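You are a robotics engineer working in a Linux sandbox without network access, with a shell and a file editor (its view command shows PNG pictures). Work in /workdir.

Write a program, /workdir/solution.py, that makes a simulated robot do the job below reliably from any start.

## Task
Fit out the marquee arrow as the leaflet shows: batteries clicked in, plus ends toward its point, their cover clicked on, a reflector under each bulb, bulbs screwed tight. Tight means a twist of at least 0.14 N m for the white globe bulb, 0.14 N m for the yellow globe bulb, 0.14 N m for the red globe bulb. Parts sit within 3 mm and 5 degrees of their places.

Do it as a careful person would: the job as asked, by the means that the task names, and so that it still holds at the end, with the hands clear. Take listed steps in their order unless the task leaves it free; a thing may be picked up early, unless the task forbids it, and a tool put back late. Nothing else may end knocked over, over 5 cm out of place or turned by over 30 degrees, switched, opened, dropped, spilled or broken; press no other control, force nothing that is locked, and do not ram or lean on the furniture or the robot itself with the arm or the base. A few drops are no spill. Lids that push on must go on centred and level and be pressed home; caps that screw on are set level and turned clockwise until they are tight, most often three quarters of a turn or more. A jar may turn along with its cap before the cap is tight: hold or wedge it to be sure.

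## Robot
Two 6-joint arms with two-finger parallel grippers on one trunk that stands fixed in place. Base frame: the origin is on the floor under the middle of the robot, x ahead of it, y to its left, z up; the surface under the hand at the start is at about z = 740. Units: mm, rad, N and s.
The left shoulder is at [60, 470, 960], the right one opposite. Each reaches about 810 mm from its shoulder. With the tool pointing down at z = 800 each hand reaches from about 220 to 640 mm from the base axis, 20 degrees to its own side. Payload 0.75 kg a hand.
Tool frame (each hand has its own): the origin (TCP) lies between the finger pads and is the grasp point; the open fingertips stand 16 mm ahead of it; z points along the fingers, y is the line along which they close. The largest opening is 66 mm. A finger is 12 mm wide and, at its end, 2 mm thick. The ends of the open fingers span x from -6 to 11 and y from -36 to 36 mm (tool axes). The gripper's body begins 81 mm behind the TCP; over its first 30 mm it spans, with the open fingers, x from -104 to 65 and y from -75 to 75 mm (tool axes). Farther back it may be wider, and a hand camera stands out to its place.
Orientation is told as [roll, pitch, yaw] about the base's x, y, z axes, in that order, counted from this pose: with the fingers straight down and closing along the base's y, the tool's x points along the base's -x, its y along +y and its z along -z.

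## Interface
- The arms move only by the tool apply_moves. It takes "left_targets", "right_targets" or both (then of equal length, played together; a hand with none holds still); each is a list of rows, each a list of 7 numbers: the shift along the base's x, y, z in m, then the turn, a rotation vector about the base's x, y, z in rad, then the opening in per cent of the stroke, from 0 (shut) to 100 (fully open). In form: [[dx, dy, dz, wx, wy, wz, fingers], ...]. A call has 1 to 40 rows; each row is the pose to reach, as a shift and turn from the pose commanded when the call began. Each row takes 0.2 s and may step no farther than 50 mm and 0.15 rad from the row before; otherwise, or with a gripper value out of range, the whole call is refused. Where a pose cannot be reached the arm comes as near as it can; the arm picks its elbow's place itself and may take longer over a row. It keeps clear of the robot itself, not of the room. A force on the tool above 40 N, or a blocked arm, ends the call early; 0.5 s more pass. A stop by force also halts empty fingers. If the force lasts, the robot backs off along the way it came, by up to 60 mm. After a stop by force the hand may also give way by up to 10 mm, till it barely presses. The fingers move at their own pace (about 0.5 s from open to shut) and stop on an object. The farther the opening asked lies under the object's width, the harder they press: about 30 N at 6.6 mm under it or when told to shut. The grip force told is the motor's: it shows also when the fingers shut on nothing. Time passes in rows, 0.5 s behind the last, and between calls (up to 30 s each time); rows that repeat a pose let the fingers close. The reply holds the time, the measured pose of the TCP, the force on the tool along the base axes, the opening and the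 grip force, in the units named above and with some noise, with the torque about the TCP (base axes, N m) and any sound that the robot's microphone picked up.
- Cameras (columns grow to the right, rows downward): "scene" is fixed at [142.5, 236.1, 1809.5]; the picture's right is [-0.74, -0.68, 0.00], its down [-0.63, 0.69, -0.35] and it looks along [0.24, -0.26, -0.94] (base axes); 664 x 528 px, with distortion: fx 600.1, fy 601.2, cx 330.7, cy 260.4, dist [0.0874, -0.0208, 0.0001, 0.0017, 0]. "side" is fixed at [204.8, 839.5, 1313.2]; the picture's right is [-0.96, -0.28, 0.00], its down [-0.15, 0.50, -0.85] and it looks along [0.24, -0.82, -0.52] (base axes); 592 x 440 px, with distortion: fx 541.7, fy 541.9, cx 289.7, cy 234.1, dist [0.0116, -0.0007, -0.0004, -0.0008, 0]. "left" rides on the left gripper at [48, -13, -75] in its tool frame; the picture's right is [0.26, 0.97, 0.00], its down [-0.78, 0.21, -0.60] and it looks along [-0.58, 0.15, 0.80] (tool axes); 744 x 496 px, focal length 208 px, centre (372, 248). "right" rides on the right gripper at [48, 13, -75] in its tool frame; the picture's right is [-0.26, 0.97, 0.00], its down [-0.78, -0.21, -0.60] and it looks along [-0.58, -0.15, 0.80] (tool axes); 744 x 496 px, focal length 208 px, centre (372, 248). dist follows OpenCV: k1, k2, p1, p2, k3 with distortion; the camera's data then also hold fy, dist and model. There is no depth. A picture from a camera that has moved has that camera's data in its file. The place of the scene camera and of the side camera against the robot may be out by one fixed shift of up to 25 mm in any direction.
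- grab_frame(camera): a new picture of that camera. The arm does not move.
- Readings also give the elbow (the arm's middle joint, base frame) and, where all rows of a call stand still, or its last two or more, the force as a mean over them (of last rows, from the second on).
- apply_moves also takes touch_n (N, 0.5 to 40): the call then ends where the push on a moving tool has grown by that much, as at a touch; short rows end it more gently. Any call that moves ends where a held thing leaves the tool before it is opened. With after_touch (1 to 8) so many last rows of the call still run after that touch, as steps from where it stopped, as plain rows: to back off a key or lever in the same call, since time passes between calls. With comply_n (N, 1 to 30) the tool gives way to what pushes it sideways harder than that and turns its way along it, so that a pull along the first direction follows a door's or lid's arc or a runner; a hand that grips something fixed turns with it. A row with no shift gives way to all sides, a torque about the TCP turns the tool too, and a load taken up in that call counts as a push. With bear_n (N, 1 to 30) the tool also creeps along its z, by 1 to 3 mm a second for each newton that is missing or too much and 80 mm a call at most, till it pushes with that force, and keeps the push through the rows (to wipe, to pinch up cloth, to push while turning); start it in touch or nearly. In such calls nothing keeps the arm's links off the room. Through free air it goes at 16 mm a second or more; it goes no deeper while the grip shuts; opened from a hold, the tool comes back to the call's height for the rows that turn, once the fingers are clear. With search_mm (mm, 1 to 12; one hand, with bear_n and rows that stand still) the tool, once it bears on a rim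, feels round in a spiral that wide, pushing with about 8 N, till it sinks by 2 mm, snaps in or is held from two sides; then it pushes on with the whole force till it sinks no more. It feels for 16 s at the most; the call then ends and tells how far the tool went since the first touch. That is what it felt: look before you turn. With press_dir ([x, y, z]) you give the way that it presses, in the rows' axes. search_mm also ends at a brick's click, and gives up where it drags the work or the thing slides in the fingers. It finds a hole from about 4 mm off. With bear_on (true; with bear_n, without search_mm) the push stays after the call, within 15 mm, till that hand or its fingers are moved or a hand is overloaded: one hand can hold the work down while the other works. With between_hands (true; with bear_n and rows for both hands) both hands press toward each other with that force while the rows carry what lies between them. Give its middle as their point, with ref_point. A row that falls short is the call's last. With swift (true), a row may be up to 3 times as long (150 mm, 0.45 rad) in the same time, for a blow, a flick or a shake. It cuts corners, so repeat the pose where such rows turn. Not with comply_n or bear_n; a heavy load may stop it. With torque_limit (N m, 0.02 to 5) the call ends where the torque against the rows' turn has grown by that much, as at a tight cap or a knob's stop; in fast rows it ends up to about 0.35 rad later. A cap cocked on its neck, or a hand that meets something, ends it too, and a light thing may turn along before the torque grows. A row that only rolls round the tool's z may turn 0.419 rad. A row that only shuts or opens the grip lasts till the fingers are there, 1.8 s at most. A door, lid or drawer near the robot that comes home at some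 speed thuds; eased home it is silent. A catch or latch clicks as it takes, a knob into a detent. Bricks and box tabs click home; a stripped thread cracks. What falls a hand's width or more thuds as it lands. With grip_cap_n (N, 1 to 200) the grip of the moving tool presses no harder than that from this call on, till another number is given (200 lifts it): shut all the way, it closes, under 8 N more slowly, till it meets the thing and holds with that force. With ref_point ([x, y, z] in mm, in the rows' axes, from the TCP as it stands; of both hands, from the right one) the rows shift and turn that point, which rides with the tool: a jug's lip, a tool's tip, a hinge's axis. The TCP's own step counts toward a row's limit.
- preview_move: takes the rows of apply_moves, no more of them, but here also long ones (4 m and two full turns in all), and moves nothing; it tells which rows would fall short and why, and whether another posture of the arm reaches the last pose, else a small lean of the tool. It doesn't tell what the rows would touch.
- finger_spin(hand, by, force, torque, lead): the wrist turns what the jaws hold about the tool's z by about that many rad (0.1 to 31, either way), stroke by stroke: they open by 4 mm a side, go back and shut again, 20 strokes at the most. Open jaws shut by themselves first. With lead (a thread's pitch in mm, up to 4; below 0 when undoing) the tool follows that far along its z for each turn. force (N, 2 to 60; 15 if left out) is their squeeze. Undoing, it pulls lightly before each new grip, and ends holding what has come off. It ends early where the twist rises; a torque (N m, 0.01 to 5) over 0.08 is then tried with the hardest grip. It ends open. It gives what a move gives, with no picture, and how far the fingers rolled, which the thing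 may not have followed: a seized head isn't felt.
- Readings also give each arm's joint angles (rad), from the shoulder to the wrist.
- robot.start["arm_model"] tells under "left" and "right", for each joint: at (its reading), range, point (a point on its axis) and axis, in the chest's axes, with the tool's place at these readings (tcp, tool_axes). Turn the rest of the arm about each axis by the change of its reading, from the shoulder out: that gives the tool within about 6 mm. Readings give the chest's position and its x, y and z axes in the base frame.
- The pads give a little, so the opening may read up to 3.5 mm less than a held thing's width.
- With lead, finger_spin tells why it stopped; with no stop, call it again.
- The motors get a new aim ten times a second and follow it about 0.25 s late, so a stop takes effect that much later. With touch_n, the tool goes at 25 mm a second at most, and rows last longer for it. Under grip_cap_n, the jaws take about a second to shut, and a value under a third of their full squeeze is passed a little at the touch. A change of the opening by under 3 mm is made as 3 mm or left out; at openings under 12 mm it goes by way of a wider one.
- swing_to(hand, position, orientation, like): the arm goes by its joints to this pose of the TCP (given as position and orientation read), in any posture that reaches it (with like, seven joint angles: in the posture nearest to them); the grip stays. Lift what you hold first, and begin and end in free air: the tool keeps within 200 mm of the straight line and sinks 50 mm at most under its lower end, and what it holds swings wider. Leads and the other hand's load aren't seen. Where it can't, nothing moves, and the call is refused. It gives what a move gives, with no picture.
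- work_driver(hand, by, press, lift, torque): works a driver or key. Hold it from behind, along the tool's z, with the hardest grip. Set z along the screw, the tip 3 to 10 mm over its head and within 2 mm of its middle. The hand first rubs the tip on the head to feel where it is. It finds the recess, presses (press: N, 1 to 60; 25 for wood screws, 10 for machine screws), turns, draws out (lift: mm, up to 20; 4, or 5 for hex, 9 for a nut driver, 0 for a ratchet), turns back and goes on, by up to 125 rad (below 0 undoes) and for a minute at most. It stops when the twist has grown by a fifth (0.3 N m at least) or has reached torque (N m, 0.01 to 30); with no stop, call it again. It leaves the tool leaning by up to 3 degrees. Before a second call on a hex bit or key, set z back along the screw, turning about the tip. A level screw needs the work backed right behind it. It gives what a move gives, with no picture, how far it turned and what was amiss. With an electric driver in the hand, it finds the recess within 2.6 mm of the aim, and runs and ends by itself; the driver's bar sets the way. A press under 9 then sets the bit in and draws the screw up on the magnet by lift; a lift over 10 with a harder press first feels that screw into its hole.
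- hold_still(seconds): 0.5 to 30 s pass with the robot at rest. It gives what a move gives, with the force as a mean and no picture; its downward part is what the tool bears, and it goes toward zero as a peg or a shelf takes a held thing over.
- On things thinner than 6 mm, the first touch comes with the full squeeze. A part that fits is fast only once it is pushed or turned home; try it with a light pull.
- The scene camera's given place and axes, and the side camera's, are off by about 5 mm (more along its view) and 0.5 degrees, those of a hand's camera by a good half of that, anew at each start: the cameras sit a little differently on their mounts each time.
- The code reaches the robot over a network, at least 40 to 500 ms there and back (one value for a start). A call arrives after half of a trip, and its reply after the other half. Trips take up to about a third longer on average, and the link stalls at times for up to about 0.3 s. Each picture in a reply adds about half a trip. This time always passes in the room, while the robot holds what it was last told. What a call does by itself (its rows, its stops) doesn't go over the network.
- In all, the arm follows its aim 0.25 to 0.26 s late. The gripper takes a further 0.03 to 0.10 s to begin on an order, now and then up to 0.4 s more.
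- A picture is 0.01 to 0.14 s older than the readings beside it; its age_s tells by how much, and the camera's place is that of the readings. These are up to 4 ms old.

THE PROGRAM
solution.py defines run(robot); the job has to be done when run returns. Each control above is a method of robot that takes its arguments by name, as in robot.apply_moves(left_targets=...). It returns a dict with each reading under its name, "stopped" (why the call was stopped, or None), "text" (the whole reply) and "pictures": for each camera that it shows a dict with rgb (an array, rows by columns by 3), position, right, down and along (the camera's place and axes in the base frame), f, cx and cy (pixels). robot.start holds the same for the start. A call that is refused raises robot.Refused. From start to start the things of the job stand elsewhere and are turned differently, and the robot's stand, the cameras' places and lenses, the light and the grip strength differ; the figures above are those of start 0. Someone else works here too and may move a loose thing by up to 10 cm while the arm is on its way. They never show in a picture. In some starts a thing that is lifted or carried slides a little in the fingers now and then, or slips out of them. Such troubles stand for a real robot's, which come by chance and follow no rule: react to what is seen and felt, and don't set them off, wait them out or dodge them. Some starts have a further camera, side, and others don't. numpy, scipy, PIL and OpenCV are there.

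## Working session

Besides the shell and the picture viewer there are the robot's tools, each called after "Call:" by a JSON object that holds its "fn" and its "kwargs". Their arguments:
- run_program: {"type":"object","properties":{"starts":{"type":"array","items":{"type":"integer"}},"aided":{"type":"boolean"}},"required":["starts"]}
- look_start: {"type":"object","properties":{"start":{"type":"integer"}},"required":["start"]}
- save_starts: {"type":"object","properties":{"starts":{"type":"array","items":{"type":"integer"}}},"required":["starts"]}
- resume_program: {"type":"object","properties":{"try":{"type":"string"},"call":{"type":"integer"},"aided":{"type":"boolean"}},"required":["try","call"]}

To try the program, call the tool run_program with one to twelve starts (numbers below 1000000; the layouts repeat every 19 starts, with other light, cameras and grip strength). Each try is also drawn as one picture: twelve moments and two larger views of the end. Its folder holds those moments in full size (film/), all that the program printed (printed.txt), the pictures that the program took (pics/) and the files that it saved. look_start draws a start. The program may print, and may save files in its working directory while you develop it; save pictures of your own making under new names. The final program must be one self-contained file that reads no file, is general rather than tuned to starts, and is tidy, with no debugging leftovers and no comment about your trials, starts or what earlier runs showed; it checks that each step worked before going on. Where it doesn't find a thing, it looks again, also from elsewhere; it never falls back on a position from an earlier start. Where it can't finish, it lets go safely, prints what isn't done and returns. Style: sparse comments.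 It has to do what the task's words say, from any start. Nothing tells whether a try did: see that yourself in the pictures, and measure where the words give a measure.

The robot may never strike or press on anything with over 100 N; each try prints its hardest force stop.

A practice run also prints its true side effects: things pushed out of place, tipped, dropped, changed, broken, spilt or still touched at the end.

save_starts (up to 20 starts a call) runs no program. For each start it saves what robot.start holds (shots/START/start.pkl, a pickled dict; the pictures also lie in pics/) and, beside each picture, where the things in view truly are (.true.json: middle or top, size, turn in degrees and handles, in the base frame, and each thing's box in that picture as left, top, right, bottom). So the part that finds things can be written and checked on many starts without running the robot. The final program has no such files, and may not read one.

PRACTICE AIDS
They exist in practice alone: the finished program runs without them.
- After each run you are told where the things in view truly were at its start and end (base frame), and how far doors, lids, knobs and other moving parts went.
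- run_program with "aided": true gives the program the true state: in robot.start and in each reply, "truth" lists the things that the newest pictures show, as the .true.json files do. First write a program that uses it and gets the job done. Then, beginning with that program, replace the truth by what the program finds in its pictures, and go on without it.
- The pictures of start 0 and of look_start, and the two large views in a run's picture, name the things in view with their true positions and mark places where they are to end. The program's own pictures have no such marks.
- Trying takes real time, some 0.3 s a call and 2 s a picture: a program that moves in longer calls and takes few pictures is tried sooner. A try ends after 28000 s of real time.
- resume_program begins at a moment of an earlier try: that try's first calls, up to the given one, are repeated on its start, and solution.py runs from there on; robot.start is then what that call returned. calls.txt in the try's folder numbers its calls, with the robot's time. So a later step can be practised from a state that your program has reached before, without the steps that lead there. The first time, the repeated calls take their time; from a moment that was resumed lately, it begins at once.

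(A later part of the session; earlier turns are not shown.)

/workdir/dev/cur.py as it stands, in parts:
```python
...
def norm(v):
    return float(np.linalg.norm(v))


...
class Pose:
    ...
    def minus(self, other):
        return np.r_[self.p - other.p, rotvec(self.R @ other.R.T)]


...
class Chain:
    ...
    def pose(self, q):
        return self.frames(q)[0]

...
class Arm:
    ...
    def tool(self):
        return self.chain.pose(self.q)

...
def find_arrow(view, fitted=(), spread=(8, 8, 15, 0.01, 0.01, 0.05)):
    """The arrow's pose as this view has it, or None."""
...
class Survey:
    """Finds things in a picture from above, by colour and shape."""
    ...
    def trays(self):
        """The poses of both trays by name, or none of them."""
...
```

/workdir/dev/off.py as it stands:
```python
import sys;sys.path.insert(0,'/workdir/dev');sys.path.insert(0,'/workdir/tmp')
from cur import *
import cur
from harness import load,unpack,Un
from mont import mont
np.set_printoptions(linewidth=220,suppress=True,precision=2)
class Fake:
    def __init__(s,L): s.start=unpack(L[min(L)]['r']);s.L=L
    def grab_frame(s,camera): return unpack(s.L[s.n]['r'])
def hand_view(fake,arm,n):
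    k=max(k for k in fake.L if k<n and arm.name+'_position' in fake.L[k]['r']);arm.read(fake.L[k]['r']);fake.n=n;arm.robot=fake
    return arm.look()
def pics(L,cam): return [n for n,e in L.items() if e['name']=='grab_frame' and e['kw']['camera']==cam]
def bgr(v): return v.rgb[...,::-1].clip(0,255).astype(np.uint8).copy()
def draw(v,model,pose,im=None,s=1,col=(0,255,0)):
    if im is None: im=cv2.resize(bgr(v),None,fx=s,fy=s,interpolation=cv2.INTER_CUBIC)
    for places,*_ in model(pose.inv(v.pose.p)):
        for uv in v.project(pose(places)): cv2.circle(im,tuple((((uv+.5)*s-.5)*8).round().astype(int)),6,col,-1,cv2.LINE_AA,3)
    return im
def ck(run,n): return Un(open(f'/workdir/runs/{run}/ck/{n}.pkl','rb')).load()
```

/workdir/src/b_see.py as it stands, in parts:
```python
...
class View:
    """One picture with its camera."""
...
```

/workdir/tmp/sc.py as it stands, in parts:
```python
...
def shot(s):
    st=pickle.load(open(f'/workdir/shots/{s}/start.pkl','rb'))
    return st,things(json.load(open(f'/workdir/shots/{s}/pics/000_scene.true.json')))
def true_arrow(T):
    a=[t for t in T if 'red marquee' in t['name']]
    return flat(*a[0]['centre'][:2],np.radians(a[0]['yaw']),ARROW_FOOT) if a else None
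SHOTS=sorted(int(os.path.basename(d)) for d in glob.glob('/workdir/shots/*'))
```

```bash
cd /workdir && cat src/e_survey.py; cat src/c_cal.py
```

```text
# -------------------------------------------------------------- the survey

PIXEL, BLUR = 2.0, 2.4
DBG = []  #D
GRID = np.stack(np.meshgrid(np.arange(60, 900, PIXEL), np.arange(-760, 760, PIXEL), indexing='ij'), -1)


def lifted(xy, z):
    xy = np.asarray(xy, float)
    return np.concatenate([xy, np.full(xy.shape[:-1] + (1,), z)], -1)


def from_above(view, z):
    """The picture laid on a level plane, and where it is valid."""
    uv = view.project(lifted(GRID, z))
    ahead = (lifted(GRID, z) - view.pose.p) @ view.pose.R[:, 2] > 1
    return sample(view.rgb, uv), (sample(view.hidden, uv) == 0) & ahead


def stencil(layers, yaw, radius):
    """A filter that takes a weighted mean over each of some regions: (weight, test of x and y)."""
    steps = np.arange(-int(radius / PIXEL), int(radius / PIXEL) + 1) * PIXEL
    x, y = np.meshgrid(steps, steps, indexing='ij')
    x, y = x * math.cos(yaw) + y * math.sin(yaw), y * math.cos(yaw) - x * math.sin(yaw)
    return np.float32(sum(weight * test(x, y) / test(x, y).sum() for weight, test in layers))


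def match(terms, yaws, radius):
    """The best score over yaws, at each place, of (map, layers) terms; and that yaw."""
    best, turn = np.full(GRID.shape[:2], -9, np.float32), np.zeros(GRID.shape[:2])
    for yaw in yaws:
        score = sum(cv2.filter2D(np.float32(image), -1, stencil(layers, yaw, radius), borderType=cv2.BORDER_CONSTANT)
                    for image, layers in terms)
        turn[score > best] = yaw
        best = np.maximum(best, score)
    return best, turn


def peaks(score, turn, z, least, apart, most):
    score, found = score.copy(), []
    while len(found) < most and score.max() > least:
        k = np.unravel_index(np.argmax(score), score.shape)
        found.append((float(score[k]), flat(*GRID[k], turn[k], z)))
        score[np.linalg.norm(GRID - GRID[k], axis=-1) < apart] = -9
    return found


def depth_inside(polygon, xy):
    """Distance from a polygon's edge, below zero outside."""
    xy = np.asarray(xy, float)[..., :2]
    nearest, inside = np.full(xy.shape[:-1], np.inf), np.zeros(xy.shape[:-1], bool)
    for a, b in zip(polygon[:, :2], np.roll(polygon[:, :2], -1, 0)):
        d, e = xy - a, b - a
        t = np.clip(d @ e / (e @ e), 0, 1)
        nearest = np.minimum(nearest, np.hypot(d[..., 0] - t * e[0], d[..., 1] - t * e[1]))
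        crosses = (a[1] > xy[..., 1]) != (b[1] > xy[..., 1])
        inside ^= crosses & ((d[..., 0] * e[1] - d[..., 1] * e[0]) * e[1] < 0)
    return np.where(inside, nearest, -nearest)


def find_arrow(view, fitted=(), spread=(8, 8, 15, 0.01, 0.01, 0.05)):
    """The arrow's pose as this view has it, or None."""
    image, valid = from_above(view, ARROW_FOOT + 12)
    red = cv2.GaussianBlur(strength(image, 'red') / (image.mean(-1) + 20), (0, 0), 0.7)
    ridges = np.clip(8 * cv2.morphologyEx(np.maximum(red, np.median(red)), cv2.MORPH_TOPHAT, np.ones((9, 9))), 0, 1) * valid
    steps = np.arange(-210, 211, 1.0)
    depth = np.float32(depth_inside(OUTLINE, np.stack(np.meshgrid(steps, steps, indexing='ij'), -1)))

    def band(low, high):
        return lambda x, y: np.abs(sample(depth, np.stack([y, x], -1) + 210) - (low + high) / 2) < (high - low) / 2

    terms = [(cv2.GaussianBlur(ridges, (0, 0), 1.5), [(1, band(-2, 5)), (-1, band(14, 30))])]
    found = peaks(*match(terms, np.radians(np.arange(0, 360, 3)), 205), ARROW_FOOT, 0.02, 40, 4)
    model = arrow_model(fitted, BLUR * (view.pose.p[2] - TABLE) / view.focal[0])
    fits = [Fit([view], model, pose, spread, (6, 4, 3, 2)) for _, pose in found]
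    DBG[:] = [(round(s, 2), round(f.score, 2)) for (s, _), f in zip(found, fits)]  #D
    return max((fit for fit in fits if fit.score > 0.45), key=lambda fit: fit.count, default=None)


# Colours against the table's grey: ranges of log(red / green), log(blue / green), log(brightness).
COLOURS = {'table': ((-0.05, 0.05), (-0.06, 0.06), (-0.45, 0.15)),
           'red': ((0.7, 9), (-0.8, 0.4), (-1.5, 0.6)),
           'yellow': ((0.02, 0.38), (-9, -0.7), (-1.0, 0.7)),
           'white': ((-0.09, 0.06), (-0.06, 0.14), (0.2, 9)),
           'silver': ((-0.1, 0.03), (0.015, 0.16), (-0.15, 9)),
           'paper': ((-0.09, 0.09), (-0.08, 0.14), (0.3, 9)),
           'cloth': ((0.36, 0.9), (-9, -0.45), (-1.6, 0.4)),
           'green': ((-9, -0.2), (-0.7, 0), (-1.5, 0.5)),
           'dark': ((-0.25, 0.12), (-0.04, 0.3), (-9, -0.45)),
           'wood': ((0.035, 0.35), (-0.5, -0.09), (-1.0, 0.6)),
           'rack': ((0.13, 0.35), (-0.5, -0.12), (-1.0, -0.15))}
TRAYS = {'left': (160, 115), 'right': (140, 115)}
TRAY_FLOOR, TRAY_RIM, RACK_TOP = TABLE + 4, TABLE + 13, TABLE + 19


def share(rgb, grey, colour):
    """How well each pixel has a colour, from 0 to 1."""
    rgb = (rgb + 2) / (grey + 2)
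    values = np.log(rgb[..., 0] / rgb[..., 1]), np.log(rgb[..., 2] / rgb[..., 1]), np.log(rgb.mean(-1))
    result = 1.0
    for value, (low, high), soft in zip(values, COLOURS[colour], (0.04, 0.05, 0.16)):
        result = result * np.clip(np.minimum(value - low, high - value) / soft + 0.5, 0, 1)
    return result


def box(half_x, half_y, x0=0.0):
    return lambda x, y: (np.abs(x - x0) <= half_x) & (np.abs(y) <= half_y)


def frame(half_x, half_y, low, high, x0=0.0):
    return lambda x, y: box(half_x + high, half_y + high, x0)(x, y) & ~box(half_x + low, half_y + low, x0)(x, y)


def ring(low, high):
    return lambda x, y: (np.hypot(x, y) >= low) & (np.hypot(x, y) <= high)


def rectangle(half_x, half_y, x0=0.0):
    return np.array([[x0 + sx * half_x, sy * half_y, 0] for sx, sy in ((-1, -1), (1, -1), (1, 1), (-1, 1))], float)


def tray_model(half):
    def edges(eye):
        corners, parts = rectangle(*half), []
        for a, b in zip(corners, np.roll(corners, -1, 0)):
            out = np.cross(unit(b - a), UP)
            z = UP * (0 if (eye - a) @ out > 0 else TRAY_RIM - TABLE)
            parts.append(segment(a + z, b + z, out, 30, 'wood'))
        return merged(parts)
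    return edges


class Survey:
    """Finds things in a picture from above, by colour and shape."""

    def __init__(self, view, bare):
        """bare: points of the table on which nothing lies."""
        bare = bare[view.sees(bare)] if view.sees(bare).any() else bare
        self.view, self.grey, self.planes = view, np.median(sample(view.rgb, view.project(bare)), 0), {}

    def plane(self, z):
        if z not in self.planes:
            self.planes[z] = from_above(self.view, z)
        return self.planes[z]

    def colour(self, name, z):
        image, valid = self.plane(z)
        return share(image, self.grey * (self.light if name in ('white', 'paper') else 1), name) * valid

    @cached_property
    def light(self):
        """How bright the table is at each place, against its grey."""
        brightness = self.plane(TABLE)[0].mean(-1) / self.grey.mean()
        bare = self.colour('table', TABLE) * brightness ** 4
        lit, weight = (cv2.GaussianBlur(np.float32(image), (0, 0), 50 / PIXEL) + 0.02 for image in (bare * brightness, bare))
        return (lit / weight)[..., None]

    def trays(self):
        """The poses of both trays by name, or none of them."""
        found = []
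        for name, half in TRAYS.items():
            terms = [(self.colour('wood', TRAY_FLOOR + 2), [(1, frame(*half, -30, -2)), (-1, frame(*half, 4, 24))]),
                     (self.colour('rack', RACK_TOP), [(0.7 if name == 'right' else -0.7, box(66, 96, 45))])]
            found.append(peaks(*match(terms, np.radians(np.arange(0, 360, 4)), 230), TABLE, 0.35, 200, 2))
        pairs = [(a + b, (left, right)) for (a, left), (b, right) in itertools.product(*found) if norm(left.p - right.p) > 220]
        return {name: Fit([self.view], tray_model(TRAYS[name]), pose, [5, 5, 0.1, 1e-3, 1e-3, 0.04], (5, 3, 2)).pose
                for name, pose in zip(TRAYS, max(pairs, key=lambda pair: pair[0], default=(0, ()))[1])}

    def clutter(self, z=TABLE):
        """Where the leaflet's board or a cloth stands or hides a level plane."""
        image = np.uint8(self.colour('paper', z) + self.colour('cloth', z) > 0.5)
        outlines, _ = cv2.findContours(cv2.morphologyEx(image, cv2.MORPH_OPEN, np.ones((3, 3), np.uint8)),
                                       cv2.RETR_EXTERNAL, cv2.CHAIN_APPROX_SIMPLE)
        image[:] = 0
        for outline in outlines:
            if cv2.contourArea(outline) * PIXEL ** 2 > 70 ** 2:
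                cv2.fillConvexPoly(image, cv2.convexHull(outline), 1)
        return image

    def things(self, kind, region):
        """Scores and rough poses of loose parts of a kind within a region of the map."""
        def found(terms, z, radius, least, apart):
            score, turn = match(terms, yaws, radius)
            return peaks(score * region * (widened(self.clutter(z), 6) == 0), turn, z, least, apart, 8)

        yaws, z = [0.0], TABLE + 12
        white = self.colour('white', z)
        if kind == 'battery':
            yaws = np.radians(np.arange(0, 360, 10))
            green = self.colour('green', z)
            terms = [(green, [(0.8, box(14, 4, -8)), (-1, frame(17, 7, 3, 9, -8))]),
                     (white, [(0.3, box(5, 4, 16)), (-0.6, frame(25, 7, 4, 14))])]
        elif kind == 'cover':
            yaws = np.radians(np.arange(0, 180, 6))
            terms = [(self.colour('dark', z), [(1, box(30, 26)), (-1.2, frame(32, 28, 5, 14))]),
                     (white, [(-0.6, frame(32, 28, 5, 14))])]
        elif kind == 'reflector':
            silver = np.maximum(white, self.colour('silver', z))
            terms = [(silver, [(1, ring(13, 22)), (-0.4, ring(0, 6)), (-0.8, ring(29, 36))])]
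        else:
            layers = [(0.6, ring(0, 7)), (0.4, ring(8, 16)), (-1, ring(24, 32))]
            return [peak for z in (TABLE + 21, TABLE + 43) for peak in found([(self.colour(kind, z), layers)], z, 34, 0.33, 30)]
        return found(terms, z, 64, 0.3, 25)


# ------------------------------------------------------------- calibration

class Calibration:
    """Estimates an arm's joint zeros and its camera's mount from views of the arrow and the fingers."""

    SPREAD = np.r_[0.02, 0.015, 0.015, 0.04, 0.03, 0.06, 3, 3, 3, 0.004, 0.004, 1, 1, 1, 3, 3, 3, 0.004, 0.004, 0.004]
    SCATTER = vec(0.3, 0.3, 0.3, 0.0012, 0.0012, 0.0012)

    def __init__(self, arms, arrow):
        self.arms, self.guess = arms, vec(*arrow.p[:2], arrow.yaw)
        self.spread = np.r_[np.tile(self.SPREAD, len(arms)), 20, 20, 0.03]
        self.x = np.zeros(len(self.spread))
        self.cov = np.eye(len(self.x))
        self.sightings, self.fingers = [], []
        for arm in arms:
            arm.chain, arm.mount = arm.nominal, arm.nominal_mount

    def unpack(self, x, arm):
        k = len(self.SPREAD) * self.arms.index(arm)
        errors = (x * self.spread)[k:k + len(self.SPREAD)]
        return Chain(arm.nominal.model, arm.nominal.chest, errors[:14]), arm.nominal_mount.nudged(errors[14:])

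    def arrow(self, x):
        return flat(*(self.guess + (x * self.spread)[-3:]), ARROW_FOOT)

    def misfits(self, x):
        parts = {arm: self.unpack(x, arm) for arm in self.arms}
        rows = []
        for arm, q, seen, weight in self.sightings:
            chain, mount = parts[arm]
            rows.append(weight @ seen.minus((chain.pose(q) * mount).inv * self.arrow(x)))
        for arm, seen, weight in self.fingers:
            rows.append(weight @ seen.minus(parts[arm][1].inv))
        return np.concatenate([row / (1 + row @ row / 60) ** 0.25 for row in rows] + [x])

    def weight(self, fit, camera, scatter):
        """The fitted pose in the camera's frame, and the weight of an error in it."""
        turn = np.kron(np.eye(2), camera.R.T)
        cov = turn @ np.linalg.inv(fit.info + 1e-6 * np.eye(6)) @ turn.T
        seen = camera.inv * fit.pose
        lever = np.eye(6)
        lever[:3, 3:] = np.cross(np.eye(3), seen.p).T
        cov += lever @ np.diag(scatter ** 2) @ lever.T
        return seen, np.linalg.inv(np.linalg.cholesky(cov))

    def solve(self):
        result = least_squares(self.misfits, self.x, method='lm', xtol=1e-4, ftol=1e-4)
        self.x, self.cov = result.x, np.linalg.inv(result.jac.T @ result.jac)
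        for arm in self.arms:
            arm.chain, arm.mount = self.unpack(self.x, arm)

    def add_fingers(self, view):
        arm = view.arm
        fit = Fit([view.within(view.pose * arm.mount.inv)], finger_model(view.width), Pose([0, 0, 0]), [3, 3, 3, 0.005, 0.005, 0.005],
                  (22, 14, 8, 4, 2), masked=False)
        if fit.score > 0.63:
            self.fingers.append((arm, *self.weight(fit, arm.mount, self.SCATTER / 2)))
            self.solve()
        return fit.score > 0.63

    def add_arrow(self, view):
        def expected(x):
            chain, mount = self.unpack(x, view.arm)
            return view.pose * (chain.pose(view.q) * mount).inv * self.arrow(x)

        view.pose = view.arm.chain.pose(view.q) * view.arm.mount
        prior = expected(self.x)
        J = np.array([expected(self.x + 0.01 * e).minus(prior) for e in np.eye(len(self.x))]).T / 0.01
        cov = 2 * J @ self.cov @ J.T + np.diag((4 * self.SCATTER) ** 2)
        draws = np.random.default_rng(0).multivariate_normal(np.zeros(6), cov, 3000)
        starts = reddest(view, [prior.nudged(draw) for draw in draws])
        fits = [Fit([view], arrow_model(), prior, cov, (12, 8, 5, 3, 2), start) for start in starts]
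        fit = max(fits, key=lambda f: f.count)
        good = fit.score > 0.63 and fit.count > 80
        if good:
            self.sightings.append((view.arm, view.q, *self.weight(fit, view.pose, self.SCATTER)))
            self.solve()
        return good
```

```bash
cd /workdir && cat tmp/t_arrow.py; cat src/b_see.py
```

```text
from sc import *
import time
t0=time.time()
cases=[]
for s in SHOTS:
    st,T=shot(s);cases.append((s,st['pictures']['scene'],true_arrow(T)))
for run,ns in (('032_start60',[3]),('032_start62',[32,140,280,293,637])):
    L=load(run)
    for n in ns:
        if L[n]['name']=='grab_frame': cases.append(((run[-2:],n),unpack(L[n]['r'])['pictures']['scene'],true_arrow(things(L[n]['r']['truth']))))
out=[];keep=[]
for s,p,a in cases:
    v=View(p);f=find_arrow(v)
    e=f.pose.minus(a) if f and a else None
    out.append((round(f.score,2) if f else 0,s,None if e is None else (round(norm(e[:2])),round(e[2]),round(float(e[5]),2)),list(cur.DBG[:2])))
    if f: keep.append((s,p,a,f.pose))
pickle.dump(keep,open('tmp/arrows.pkl','wb'))
for o in sorted(out,key=lambda o:o[0])[:12]+[o for o in out if o[1]==1029 or type(o[1])==tuple]: print(o)
print([o for o in out if o[2] and (o[2][0]>35 or abs(o[2][2])>0.05)])
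print('second',sorted([o[3][1] for o in out if len(o[3])>1],key=lambda x:-x[1])[:8])
print('z',np.percentile([o[2][1] for o in out if o[2]],[0,10,50,90,100]),time.time()-t0)


# ----------------------------------------------------------------- cameras

FINGER_EDGES = np.array([[[-2.8, 0.33, 12.55], [-23.94, 6.14, -45.87]],
                         [[8.1, 2.52, 15.19], [14.56, 16.15, -16.82]],
                         [[7.0, 0.12, 15.86], [0.52, 0.0, 15.6]],
                         [[-19.12, 7.75, -60.96], [-19.16, 7.74, -69.96]],
                         [[18.63, 27.05, -60.08], [18.54, 27.14, -66.04]]])
FINGER_HULLS = [[[8, 0, 16], [8, 2.4, 16], [-1.6, 0, 16], [-1.6, 2.4, 16], [18.8, 5.5, -38],
                 [18.8, 25, -38], [-26.5, 6.5, -53], [-26.5, 27, -53], [-24, 7, -59], [18, 7, -59]],
                [[x, y, z] for y in (6, 28) for x, z in
                 ((19, -37), (24.5, -43), (26.5, -49), (26, -54.5), (23, -58.5), (18.6, -60), (0, -50))],
                [[x, y, z] for x in (-19.2, 18.7) for y in (7.6, 27.2) for z in (-57, -72)]]

FEATURES = {'red': (1, -2, 1), 'green': (-1, 2, -1), 'wood': (1, 0, -1), 'silver': (-1.1, 0.1, 1.2), 'sheen': (-0.8, 0.3, 1.1),
            'bright': (0.3, 0.4, 0.3), 'dark': (-0.3, -0.4, -0.3)}


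def strength(rgb, feature):
    """A colour, or a step in colour, as a number; the feature 'any' counts every difference."""
    if feature == 'any':
        colour = rgb - rgb.mean(-1, keepdims=True)
        return np.sqrt((rgb ** 2).mean(-1) + 4 * (colour ** 2).sum(-1))
    if feature == 'metal':
        return np.maximum(strength(rgb, 'silver'), 0.3 * strength(rgb, 'dark'))
    return rgb @ np.float32(FEATURES[feature])


def sample(image, uv):
    uv = np.asarray(uv, np.float32)
    count, width = uv.size // 2, int(uv.size ** 0.5) + 1
    square = np.resize(uv, (count // width + 1, width, 2))
    values = cv2.remap(image, square, None, cv2.INTER_LINEAR, borderMode=cv2.BORDER_REPLICATE)
    return values.reshape((-1,) + image.shape[2:])[:count].reshape(uv.shape[:-1] + image.shape[2:])


class View:
    """One picture with its camera."""

    def __init__(self, picture):
        self.rgb = picture['rgb'].astype(np.float32)
        self.focal = vec(picture['f'], picture.get('fy', picture['f']))
        self.centre = vec(picture['cx'] - 0.5, picture['cy'])
        self.dist = picture.get('dist')
        u, _, v = np.linalg.svd(np.c_[picture['right'], picture['down'], picture['along']])
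        self.pose = Pose(picture['position'], u @ v)
        self.arm = None

    def project(self, points, pose=None):
        pose = pose or self.pose
        local = (np.asarray(points, float) - pose.p) @ pose.R
        xy = local[..., :2] / np.maximum(local[..., 2:], 1.0)
        if self.dist is not None:
            k1, k2, p1, p2, k3 = self.dist
            x, y = xy[..., 0], xy[..., 1]
            r = np.minimum(x * x + y * y, 2)
            g = 1 + r * (k1 + r * (k2 + r * k3))
            xy = np.stack([x * g + 2 * p1 * x * y + p2 * (r + 2 * x * x),
                           y * g + 2 * p2 * x * y + p1 * (r + 2 * y * y)], -1)
        return np.clip(xy * self.focal + self.centre, -9999, 9999)

    @cached_property
    def hidden(self):
        """Pixels at the picture's border or behind the fingers."""
        mask = np.ones(self.rgb.shape[:2], np.uint8)
        mask[3:-3, 3:-3] = 0
        if self.arm:
            mask[465:] = 1
            for side in (1, -1):
                for hull in FINGER_HULLS:
                    points = (np.array(hull) + [0, self.width / 2, 0]) * [1, side, 1]
                    uv = self.project(points, self.arm.mount).round().astype(np.int32)
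                    cv2.fillConvexPoly(mask, cv2.convexHull(uv), 1)
        return cv2.dilate(mask, np.ones((5, 5), np.uint8))

    def within(self, frame):
        """The same picture, with its camera given in another frame."""
        view = copy.copy(self)
        view.pose = frame.inv * self.pose
        return view

    def past(self, part):
        """The same picture, with what a part in the hand covers hidden."""
        view = copy.copy(self)
        view.hidden = self.hidden.copy()
        uv = self.project(part.surface, self.arm.mount)
        cv2.fillConvexPoly(view.hidden, cv2.convexHull(uv.round().astype(np.int32)), 1)
        return view

    def sees(self, points):
        return sample(self.hidden, self.project(points)) == 0

    @cached_property
    def gradients(self):
        smooth = cv2.GaussianBlur(self.rgb, (0, 0), 1.1)
        return [cv2.Sobel(smooth, -1, *order, ksize=1) for order in ((1, 0), (0, 1))]

    def edginess(self, points, tangents, outward, feature):
        """How much each point lies on such an edge, from -1 to 1; 0 where it is hidden."""
        uv = self.project(points)
        normals = unit(self.project(points + 0.1 * tangents) - uv)[..., ::-1] * [1, -1]
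        normals *= np.sign(((self.project(points + 0.1 * outward) - uv) * normals).sum(-1, keepdims=True))
        across, down = (sample(gradient, uv) for gradient in self.gradients)
        fall = strength(-across * normals[..., :1] - down * normals[..., 1:], feature)
        slant = strength(across * normals[..., 1:] - down * normals[..., :1], feature)
        return np.tanh((fall - np.abs(slant)) / 16) * (sample(self.hidden, uv) == 0)


# ------------------------------------------------------------ edge fitting

def segment(a, b, outward, count, feature):
    """Edge points: (places, tangents, outward directions, the feature that is higher inside)."""
    a, b = np.asarray(a, float), np.asarray(b, float)
    places = a + np.linspace(0, 1, count)[:, None] * (b - a)
    return places, np.tile(unit(b - a), (count, 1)), np.tile(outward, (count, 1)).astype(float), feature


def arc(centre, radius, angles, feature, outward=1.0, upward=0.0):
    radial = np.c_[np.cos(angles), np.sin(angles), np.zeros(len(angles))]
    return centre + radius * radial, np.cross(UP, radial), outward * radial + upward * UP, feature


def search_edges(view, feature, uv, normals, reach):
    """The strongest falling step of a feature along each normal: offset and strength."""
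    steps = np.arange(-reach - 1, reach + 1.01, 0.5)
    along = normals[:, ::-1] * [1, -1]
    line = uv[:, None] + steps[:, None] * normals[:, None]
    profile = sum(sample(view.rgb, line + k * along[:, None]) for k in (-1, 0, 1)) / 3
    slope = strength(cv2.GaussianBlur(profile[:, :-2] - profile[:, 2:], (5, 1), 1.0), feature)
    steps, a, b, c = steps[2:-2], slope[:, :-2], slope[:, 1:-1], slope[:, 2:]
    crests, offsets = b * ((b >= a) & (b >= c)), steps + 0.25 * (a - c) / np.minimum(a - 2 * b + c, -1e-6)
    chosen = np.arange(len(uv)), np.argmax(crests * (1 - 0.5 * (steps / reach) ** 2), 1)
    return np.clip(offsets[chosen], -reach, reach), crests[chosen]


class Fit:
    """A model's pose from its edges in some pictures, held near a prior pose by spread."""

    def __init__(self, views, model, prior, spread, reaches=(8, 5, 3, 2), start=None, masked=True):
        self.pose, self.score, self.count, self.info = start or prior, 0.0, 0, np.zeros((6, 6))
        spread = np.asarray(spread, float)
        self.stiffness = np.linalg.inv(spread) if spread.ndim == 2 else np.diag(1 / spread ** 2)
        for reach in reaches:
            edges = [self.measure(view, model, reach, masked) for view in views]
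            self.total = sum(total for _, total in edges)
            found = [(view, points) for view, (points, _) in zip(views, edges) if len(points)]
            if sum(len(points) for _, points in found) < 6:
                self.score, self.count = 0.0, 0
                return
            for scale in (reach / 2, reach / 4, max(reach / 6, 0.35)):
                misfit = self.step(found, prior, scale)
            self.count = int((np.abs(misfit) < 0.8).sum())
            self.score = self.count / self.total

    def measure(self, view, model, reach, masked):
        """Rows of model place, picture place and picture normal; and how many were looked for."""
        found, total = [np.zeros((0, 7))], 0
        for places, tangents, outward, feature in model(self.pose.inv(view.pose.p)):
            world = self.pose(places)
            uv = view.project(world)
            along = unit(view.project(self.pose(places + 0.1 * tangents)) - uv)
            normals = along[:, ::-1] * [1, -1]
            normals *= np.sign(((view.project(self.pose(places + 0.1 * outward)) - uv) * normals).sum(1))[:, None]
            seen = view.sees(world) if masked else ((uv > 4) & (uv < vec(*view.rgb.shape[1::-1]) - 5)).all(1)
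            if not seen.any():
                continue
            total += int(seen.sum())
            places, uv, normals = places[seen], uv[seen], normals[seen]
            offset, steepness = search_edges(view, feature, uv, normals, reach)
            targets = uv + offset[:, None] * normals
            good = steepness > 4
            if masked:
                good &= sample(view.hidden, targets) == 0
            found.append(np.c_[places, targets, normals][good])
        return np.vstack(found), total

    def step(self, found, prior, scale):
        misfit, J = [], []
        for view, points in found:
            world, targets, normals = self.pose(points[:, :3]), points[:, 3:5], points[:, 5:]
            uv = view.project(world)
            slopes = np.stack([((view.project(world + 0.01 * e) - uv) * normals).sum(1) for e in np.eye(3)], 1) / 0.01
            misfit.append(((uv - targets) * normals).sum(1))
            J.append(np.c_[slopes, np.cross(world - self.pose.p, slopes)])
        misfit, J = np.concatenate(misfit), np.vstack(J)
        weights = 1 / (1 + (misfit / scale) ** 2) ** 2 / max(0.6, scale) ** 2
        self.info = J.T @ (weights[:, None] * J)
        pull = J.T @ (weights * misfit) + self.stiffness @ self.pose.minus(prior)
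        change = -np.linalg.solve(self.info + self.stiffness, pull)
        self.pose = self.pose.nudged(change)
        return misfit + J @ change

    @property
    def doubt(self):
        return np.sqrt(np.diag(np.linalg.inv(self.info + self.stiffness)))


def finger_model(width):
    outward = [[-1, 0, 0], [1, 1, 0], [0, 0, 1], [-1, 0, 0], [1, 1, 0]]
    edges = []
    for side in (vec(1, 1, 1), vec(1, -1, 1)):
        for ends, out, count in zip(FINGER_EDGES + [0, width / 2, 0], outward, (14, 12, 4, 6, 4)):
            edges.append(segment(*(ends * side), side * out, count, 'dark'))
    return lambda eye: edges


# --------------------------------------------------------------- the arrow

OUTLINE = np.array([[-190, -46.9], [15.2, -46.9], [15.2, -114.75], [190, 0],
                    [15.2, 114.75], [15.2, 46.9], [-190, 46.9]])
ARROW_FOOT, WALL, WALL_TOP, FLOOR = TABLE + 2, 2.7, 19.9, 3.3
SOCKETS = np.array([[-67.9, 0, 0], [2.15, 0, 0], [56.2, 44.95, 0], [56.2, -44.95, 0], [112.2, 0, 0]])
BULBS = ('white', 'white', 'yellow', 'yellow', 'red')
SOCKET_RADIUS, SOCKET_TOP = 9.35, 21.8
HOLDER = vec(-138, 0, 0)
SLOT_PITCH = 18.2


def walls():
    for a, b in zip(OUTLINE, np.roll(OUTLINE, -1, 0)):
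        along = unit(np.r_[b - a, 0])
        yield np.r_[a, 0], np.r_[b, 0], along, np.cross(along, UP)


def tube_edges(eye, foot, radius, height, feature, count=9):
    """Outline of an upright cylinder."""
    facing = heading(eye - foot)
    half = math.acos(min(1, radius / norm((eye - foot)[:2])))
    return [arc(foot, radius, facing + half * np.linspace(-0.85, 0.85, count), feature),
            arc(foot + height * UP, radius, facing + math.pi + (math.pi - half) * np.linspace(-0.9, 0.9, count), feature)]


def in_sight(points, eye, balls):
    """Which points the eye sees past some balls, each given as x, y, z and radius."""
    centres = balls[:, :3] - eye
    depth = unit(points - eye) @ centres.T
    crossed = (centres ** 2).sum(1) - depth ** 2 < (balls[:, 3] + 0.5) ** 2
    return ~(crossed & (depth > 0) & (depth < np.linalg.norm(points - eye, axis=-1)[..., None])).any(-1)


def visible(edge, eye, balls):
    seen = in_sight(edge[0], eye, balls)
    return *(column[seen] for column in edge[:3]), edge[3]


def arrow_model(fitted=(), blur=0.0):
    """Outline of the walls and sockets, as far as no fitted part hides them. No wall looks thinner than blur."""
    balls = np.vstack([np.zeros((0, 4))] + [Part(kind, Bench.seat(kind, k)).balls for kind, k in fitted])

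    def edges(eye):
        parts = []
        for a, b, along, out in walls():
            ahead = (eye - a) @ out
            a, b, count = a + 6 * along, b - 6 * along, int(norm(b - a) / 6)
            width = WALL + abs(ahead) * (WALL_TOP - FLOOR / 2) / eye[2]
            halo = out * ((width ** 4 + blur ** 4) ** 0.25 - width) / 2
            outer = UP * (0 if ahead > 0 else WALL_TOP) + halo
            inner = UP * (FLOOR if ahead < -WALL else WALL_TOP) - WALL * out - halo
            parts += [segment(a + outer, b + outer, out, count, 'red'), segment(a + inner, b + inner, -out, count, 'red')]
        parts = [visible(merged(parts)[0], eye, balls)]
        for k, socket in enumerate(SOCKETS):
            hidden = (('reflector', k) in fitted) + ((BULBS[k], k) in fitted)
            parts += tube_edges(eye, socket + FLOOR * UP, SOCKET_RADIUS, SOCKET_TOP - FLOOR, 'dark', 6)[hidden:]
        return merged(parts)
    return edges


def reddest(view, poses):
    """The five of some poses of the arrow in which its walls lie most on red."""
    middle = np.vstack([segment(a, b, out, 12, None)[0] - out * WALL / 2 + UP * 12 for a, b, _, out in walls()])
    redness = cv2.GaussianBlur(np.clip(strength(view.rgb, 'red'), 0, 50) * (view.hidden == 0), (0, 0), 2.0)
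    scores = sample(redness, view.project([pose(middle) for pose in poses])).sum(1)
    return [poses[k] for k in np.argsort(-scores)[:5]]


def merged(parts):
    features = sorted({part[3] for part in parts})
    return [(*(np.vstack([part[k] for part in parts if part[3] == feature]) for k in range(3)), feature)
            for feature in features]
```

```bash
cd /workdir && cat tmp/sc.py; cat > tmp/t_handfind.py <<'E'
from sc import *
import time
class R: pass
out=[]
for s in SHOTS[:40]:
    st,T=shot(s);a=true_arrow(T)
    r=R();r.start=st
    row=[s]
    for name in ('left','right'):
        arm=Arm(r,name)
        v=View(st['pictures'][name]);v.arm,v.width=arm,66.0
        f=find_arrow(v,(),(8,8,15,0.05,0.05,0.05))
        e=f.pose.minus(a) if f and a else None
        tr=Survey(v,a(GREY_RING)).trays() if a else None
        row.append((name[0],arm.tool.p.round().tolist(),round(f.score,2) if f else 0,None if e is None else (round(norm(e[:2])),round(e[2]),round(float(e[5]),2)),bool(tr)))
    print(row)
E
./py tmp/t_handfind.py
```

```text
from off import *
import pickle,json,glob,os
NM={'white':'white g','yellow':'yellow g','red':'red g','battery':'green b','reflector':'silver','cover':'battery cover'}
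def things(T): return T['things'] if isinstance(T,dict) else T
def shot(s):
    st=pickle.load(open(f'/workdir/shots/{s}/start.pkl','rb'))
    return st,things(json.load(open(f'/workdir/shots/{s}/pics/000_scene.true.json')))
def true_arrow(T):
    a=[t for t in T if 'red marquee' in t['name']]
    return flat(*a[0]['centre'][:2],np.radians(a[0]['yaw']),ARROW_FOOT) if a else None
SHOTS=sorted(int(os.path.basename(d)) for d in glob.glob('/workdir/shots/*'))
[0, ('l', [339.0, 104.0, 1021.0], 0.96, (21, 4, 0.07), True), ('r', [417.0, -253.0, 1024.0], 0.78, (10, -3, 0.04), False)]
[1, ('l', [380.0, 173.0, 987.0], 0.95, (13, -8, -0.05), False), ('r', [323.0, -142.0, 1052.0], 0.92, (33, 5, 0.03), False)]
[2, ('l', [386.0, 159.0, 979.0], 0.88, (13, 6, 0.05), False), ('r', [429.0, -243.0, 980.0], 0.89, (36, 22, 0.02), False)]
[3, ('l', [409.0, 193.0, 974.0], 0.92, (3, -5, -0.07), False), ('r', [372.0, -190.0, 1005.0], 0.75, (14, -5, -0.05), False)]
[4, ('l', [277.0, 84.0, 1049.0], 0.9, (20, -5, 0.01), False), ('r', [326.0, -135.0, 1004.0], 0.61, (25, -7, 0.1), False)]
[5, ('l', [338.0, 102.0, 1020.0], 0.77, (20, 12, 0.04), False), ('r', [306.0, -176.0, 1061.0], 0.83, (35, 10, -0.09), False)]
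[6, ('l', [407.0, 258.0, 998.0], 0.96, (9, 2, -0.04), False), ('r', [278.0, -77.0, 1065.0], 0.92, (22, 3, -0.13), False)]
[7, ('l', [323.0, 144.0, 998.0], 0.83, (18, 3, -0.07), True), ('r', [342.0, -84.0, 1018.0], 0.84, (16, -2, -0.08), True)]
[8, ('l', [345.0, 74.0, 1034.0], 0.89, (15, 6, 0.03), False), ('r', [356.0, -219.0, 1065.0], 0.69, (32, 4, 0.01), True)]
[9, ('l', [280.0, 75.0, 1080.0], 0.84, (14, -16, 0.05), True), ('r', [349.0, -229.0, 1048.0], 0.98, (17, 13, 0.01), True)]
[10, ('l', [368.0, 198.0, 987.0], 0.81, (11, -2, -0.02), False), ('r', [331.0, -121.0, 987.0], 0.96, (28, 8, 0.11), False)]
[11, ('l', [367.0, 201.0, 1034.0], 0.91, (8, -3, -0.05), True), ('r', [381.0, -167.0, 976.0], 0.87, (7, 2, -0.07), False)]
[12, ('l', [369.0, 196.0, 980.0], 0.88, (11, 2, 0.04), False), ('r', [337.0, -105.0, 1036.0], 0.81, (33, -2, 0.01), True)]
[13, ('l', [350.0, 43.0, 1003.0], 0.93, (13, -9, -0.04), True), ('r', [391.0, -295.0, 984.0], 0.86, (20, 9, 0.02), False)]
[14, ('l', [366.0, 204.0, 1032.0], 0.9, (11, -4, -0.0), True), ('r', [333.0, -117.0, 991.0], 0.79, (9, 4, -0.06), False)]
[15, ('l', [335.0, 112.0, 1016.0], 0.9, (5, 4, -0.07), True), ('r', [383.0, -163.0, 974.0], 0.65, (29, -11, 0.01), False)]
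[16, ('l', [310.0, 172.0, 1062.0], 0.9, (17, 7, 0.02), True), ('r', [339.0, -95.0, 987.0], 0.87, (11, 9, -0.08), False)]
[17, ('l', [348.0, 232.0, 1048.0], 0.91, (26, 3, -0.09), True), ('r', [274.0, -91.0, 1075.0], 0.86, (10, -2, -0.02), True)]
[18, ('l', [344.0, 78.0, 1020.0], 0.87, (6, -2, -0.03), True), ('r', [372.0, -188.0, 994.0], 0.88, (17, 2, 0.04), False)]
[1000, ('l', [323.0, 146.0, 1061.0], 0.98, (16, -4, 0.02), True), ('r', [333.0, -117.0, 994.0], 0.91, (32, -12, 0.0), False)]
[1001, ('l', [350.0, 42.0, 984.0], 0.96, (10, -7, -0.04), True), ('r', [406.0, -262.0, 1047.0], 0.87, (24, 10, 0.04), True)]
[1002, ('l', [318.0, 156.0, 1031.0], 0.88, (7, -8, -0.0), True), ('r', [370.0, -194.0, 1023.0], 0.84, (18, 1, -0.06), False)]
[1003, ('l', [274.0, 95.0, 1063.0], 0.93, (3, 1, -0.05), True), ('r', [275.0, -90.0, 1066.0], 0.88, (42, 15, -0.03), True)]
[1004, ('l', [392.0, 252.0, 978.0], 0.8, (13, 12, 0.03), False), ('r', [283.0, -54.0, 1048.0], 0.86, (19, 1, -0.06), False)]
[1005, ('l', [415.0, 213.0, 986.0], 0.94, (19, 2, -0.08), False), ('r', [337.0, -100.0, 997.0], 0.81, (6, 3, -0.03), False)]
[1006, ('l', [344.0, 81.0, 1034.0], 0.88, (7, -4, -0.03), True), ('r', [372.0, -189.0, 1013.0], 0.88, (16, 3, 0.04), False)]
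[1007, ('l', [335.0, 114.0, 1050.0], 0.96, (27, 4, 0.08), True), ('r', [318.0, -154.0, 1048.0], 0.81, (7, 9, 0.04), False)]
[1008, ('l', [326.0, 138.0, 1009.0], 0.93, (11, -1, -0.05), True), ('r', [374.0, -184.0, 1000.0], 0.9, (24, 0, 0.02), False)]
[1009, ('l', [375.0, 184.0, 1007.0], 0.9, (15, 0, 0.04), False), ('r', [332.0, -119.0, 1040.0], 0.8, (50, 1, 0.05), True)]
[1010, ('l', [401.0, 195.0, 985.0], 0.92, (7, -12, -0.06), False), ('r', [364.0, -205.0, 1024.0], 0.93, (13, -7, -0.05), False)]
[1011, ('l', [338.0, 105.0, 1029.0], 0.84, (16, -10, 0.0), True), ('r', [384.0, -160.0, 974.0], 0.87, (28, -2, 0.09), False)]
[1012, ('l', [321.0, 149.0, 1014.0], 0.95, (16, 13, 0.04), False), ('r', [265.0, -113.0, 1071.0], 0.89, (38, -5, -0.08), True)]
[1013, ('l', [422.0, 268.0, 1004.0], 0.97, (10, 4, -0.05), False), ('r', [334.0, -114.0, 1044.0], 0.88, (14, 0, -0.13), True)]
[1014, ('l', [437.0, 282.0, 1011.0], 0.69, (14, 7, -0.06), False), ('r', [265.0, -116.0, 1066.0], 0.85, (26, -1, -0.08), True)]
[1015, ('l', [286.0, 41.0, 1057.0], 0.9, (11, 7, 0.02), False), ('r', [369.0, -289.0, 980.0], 0.97, (20, 6, -0.01), False)]
[1016, ('l', [284.0, 57.0, 1074.0], 0.91, (15, -18, 0.05), True), ('r', [459.0, -338.0, 1002.0], 0.79, (14, 11, 0.0), False)]
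[1017, ('l', [328.0, 131.0, 1006.0], 0.89, (0, 3, -0.02), False), ('r', [336.0, -104.0, 1001.0], 0.89, (24, -1, 0.1), False)]
[1018, ('l', [329.0, 129.0, 988.0], 0.86, (3, -2, -0.06), True), ('r', [337.0, -101.0, 979.0], 0.85, (11, -6, -0.07), False)]
[1019, ('l', [327.0, 136.0, 1051.0], 0.93, (13, -3, 0.02), True), ('r', [384.0, -161.0, 976.0], 0.46, (25, -8, 0.07), False)]
[1020, ('l', [282.0, 63.0, 1046.0], 0.99, (7, -13, -0.04), True), ('r', [415.0, -278.0, 972.0], 0.78, (18, 9, 0.02), False)]
```

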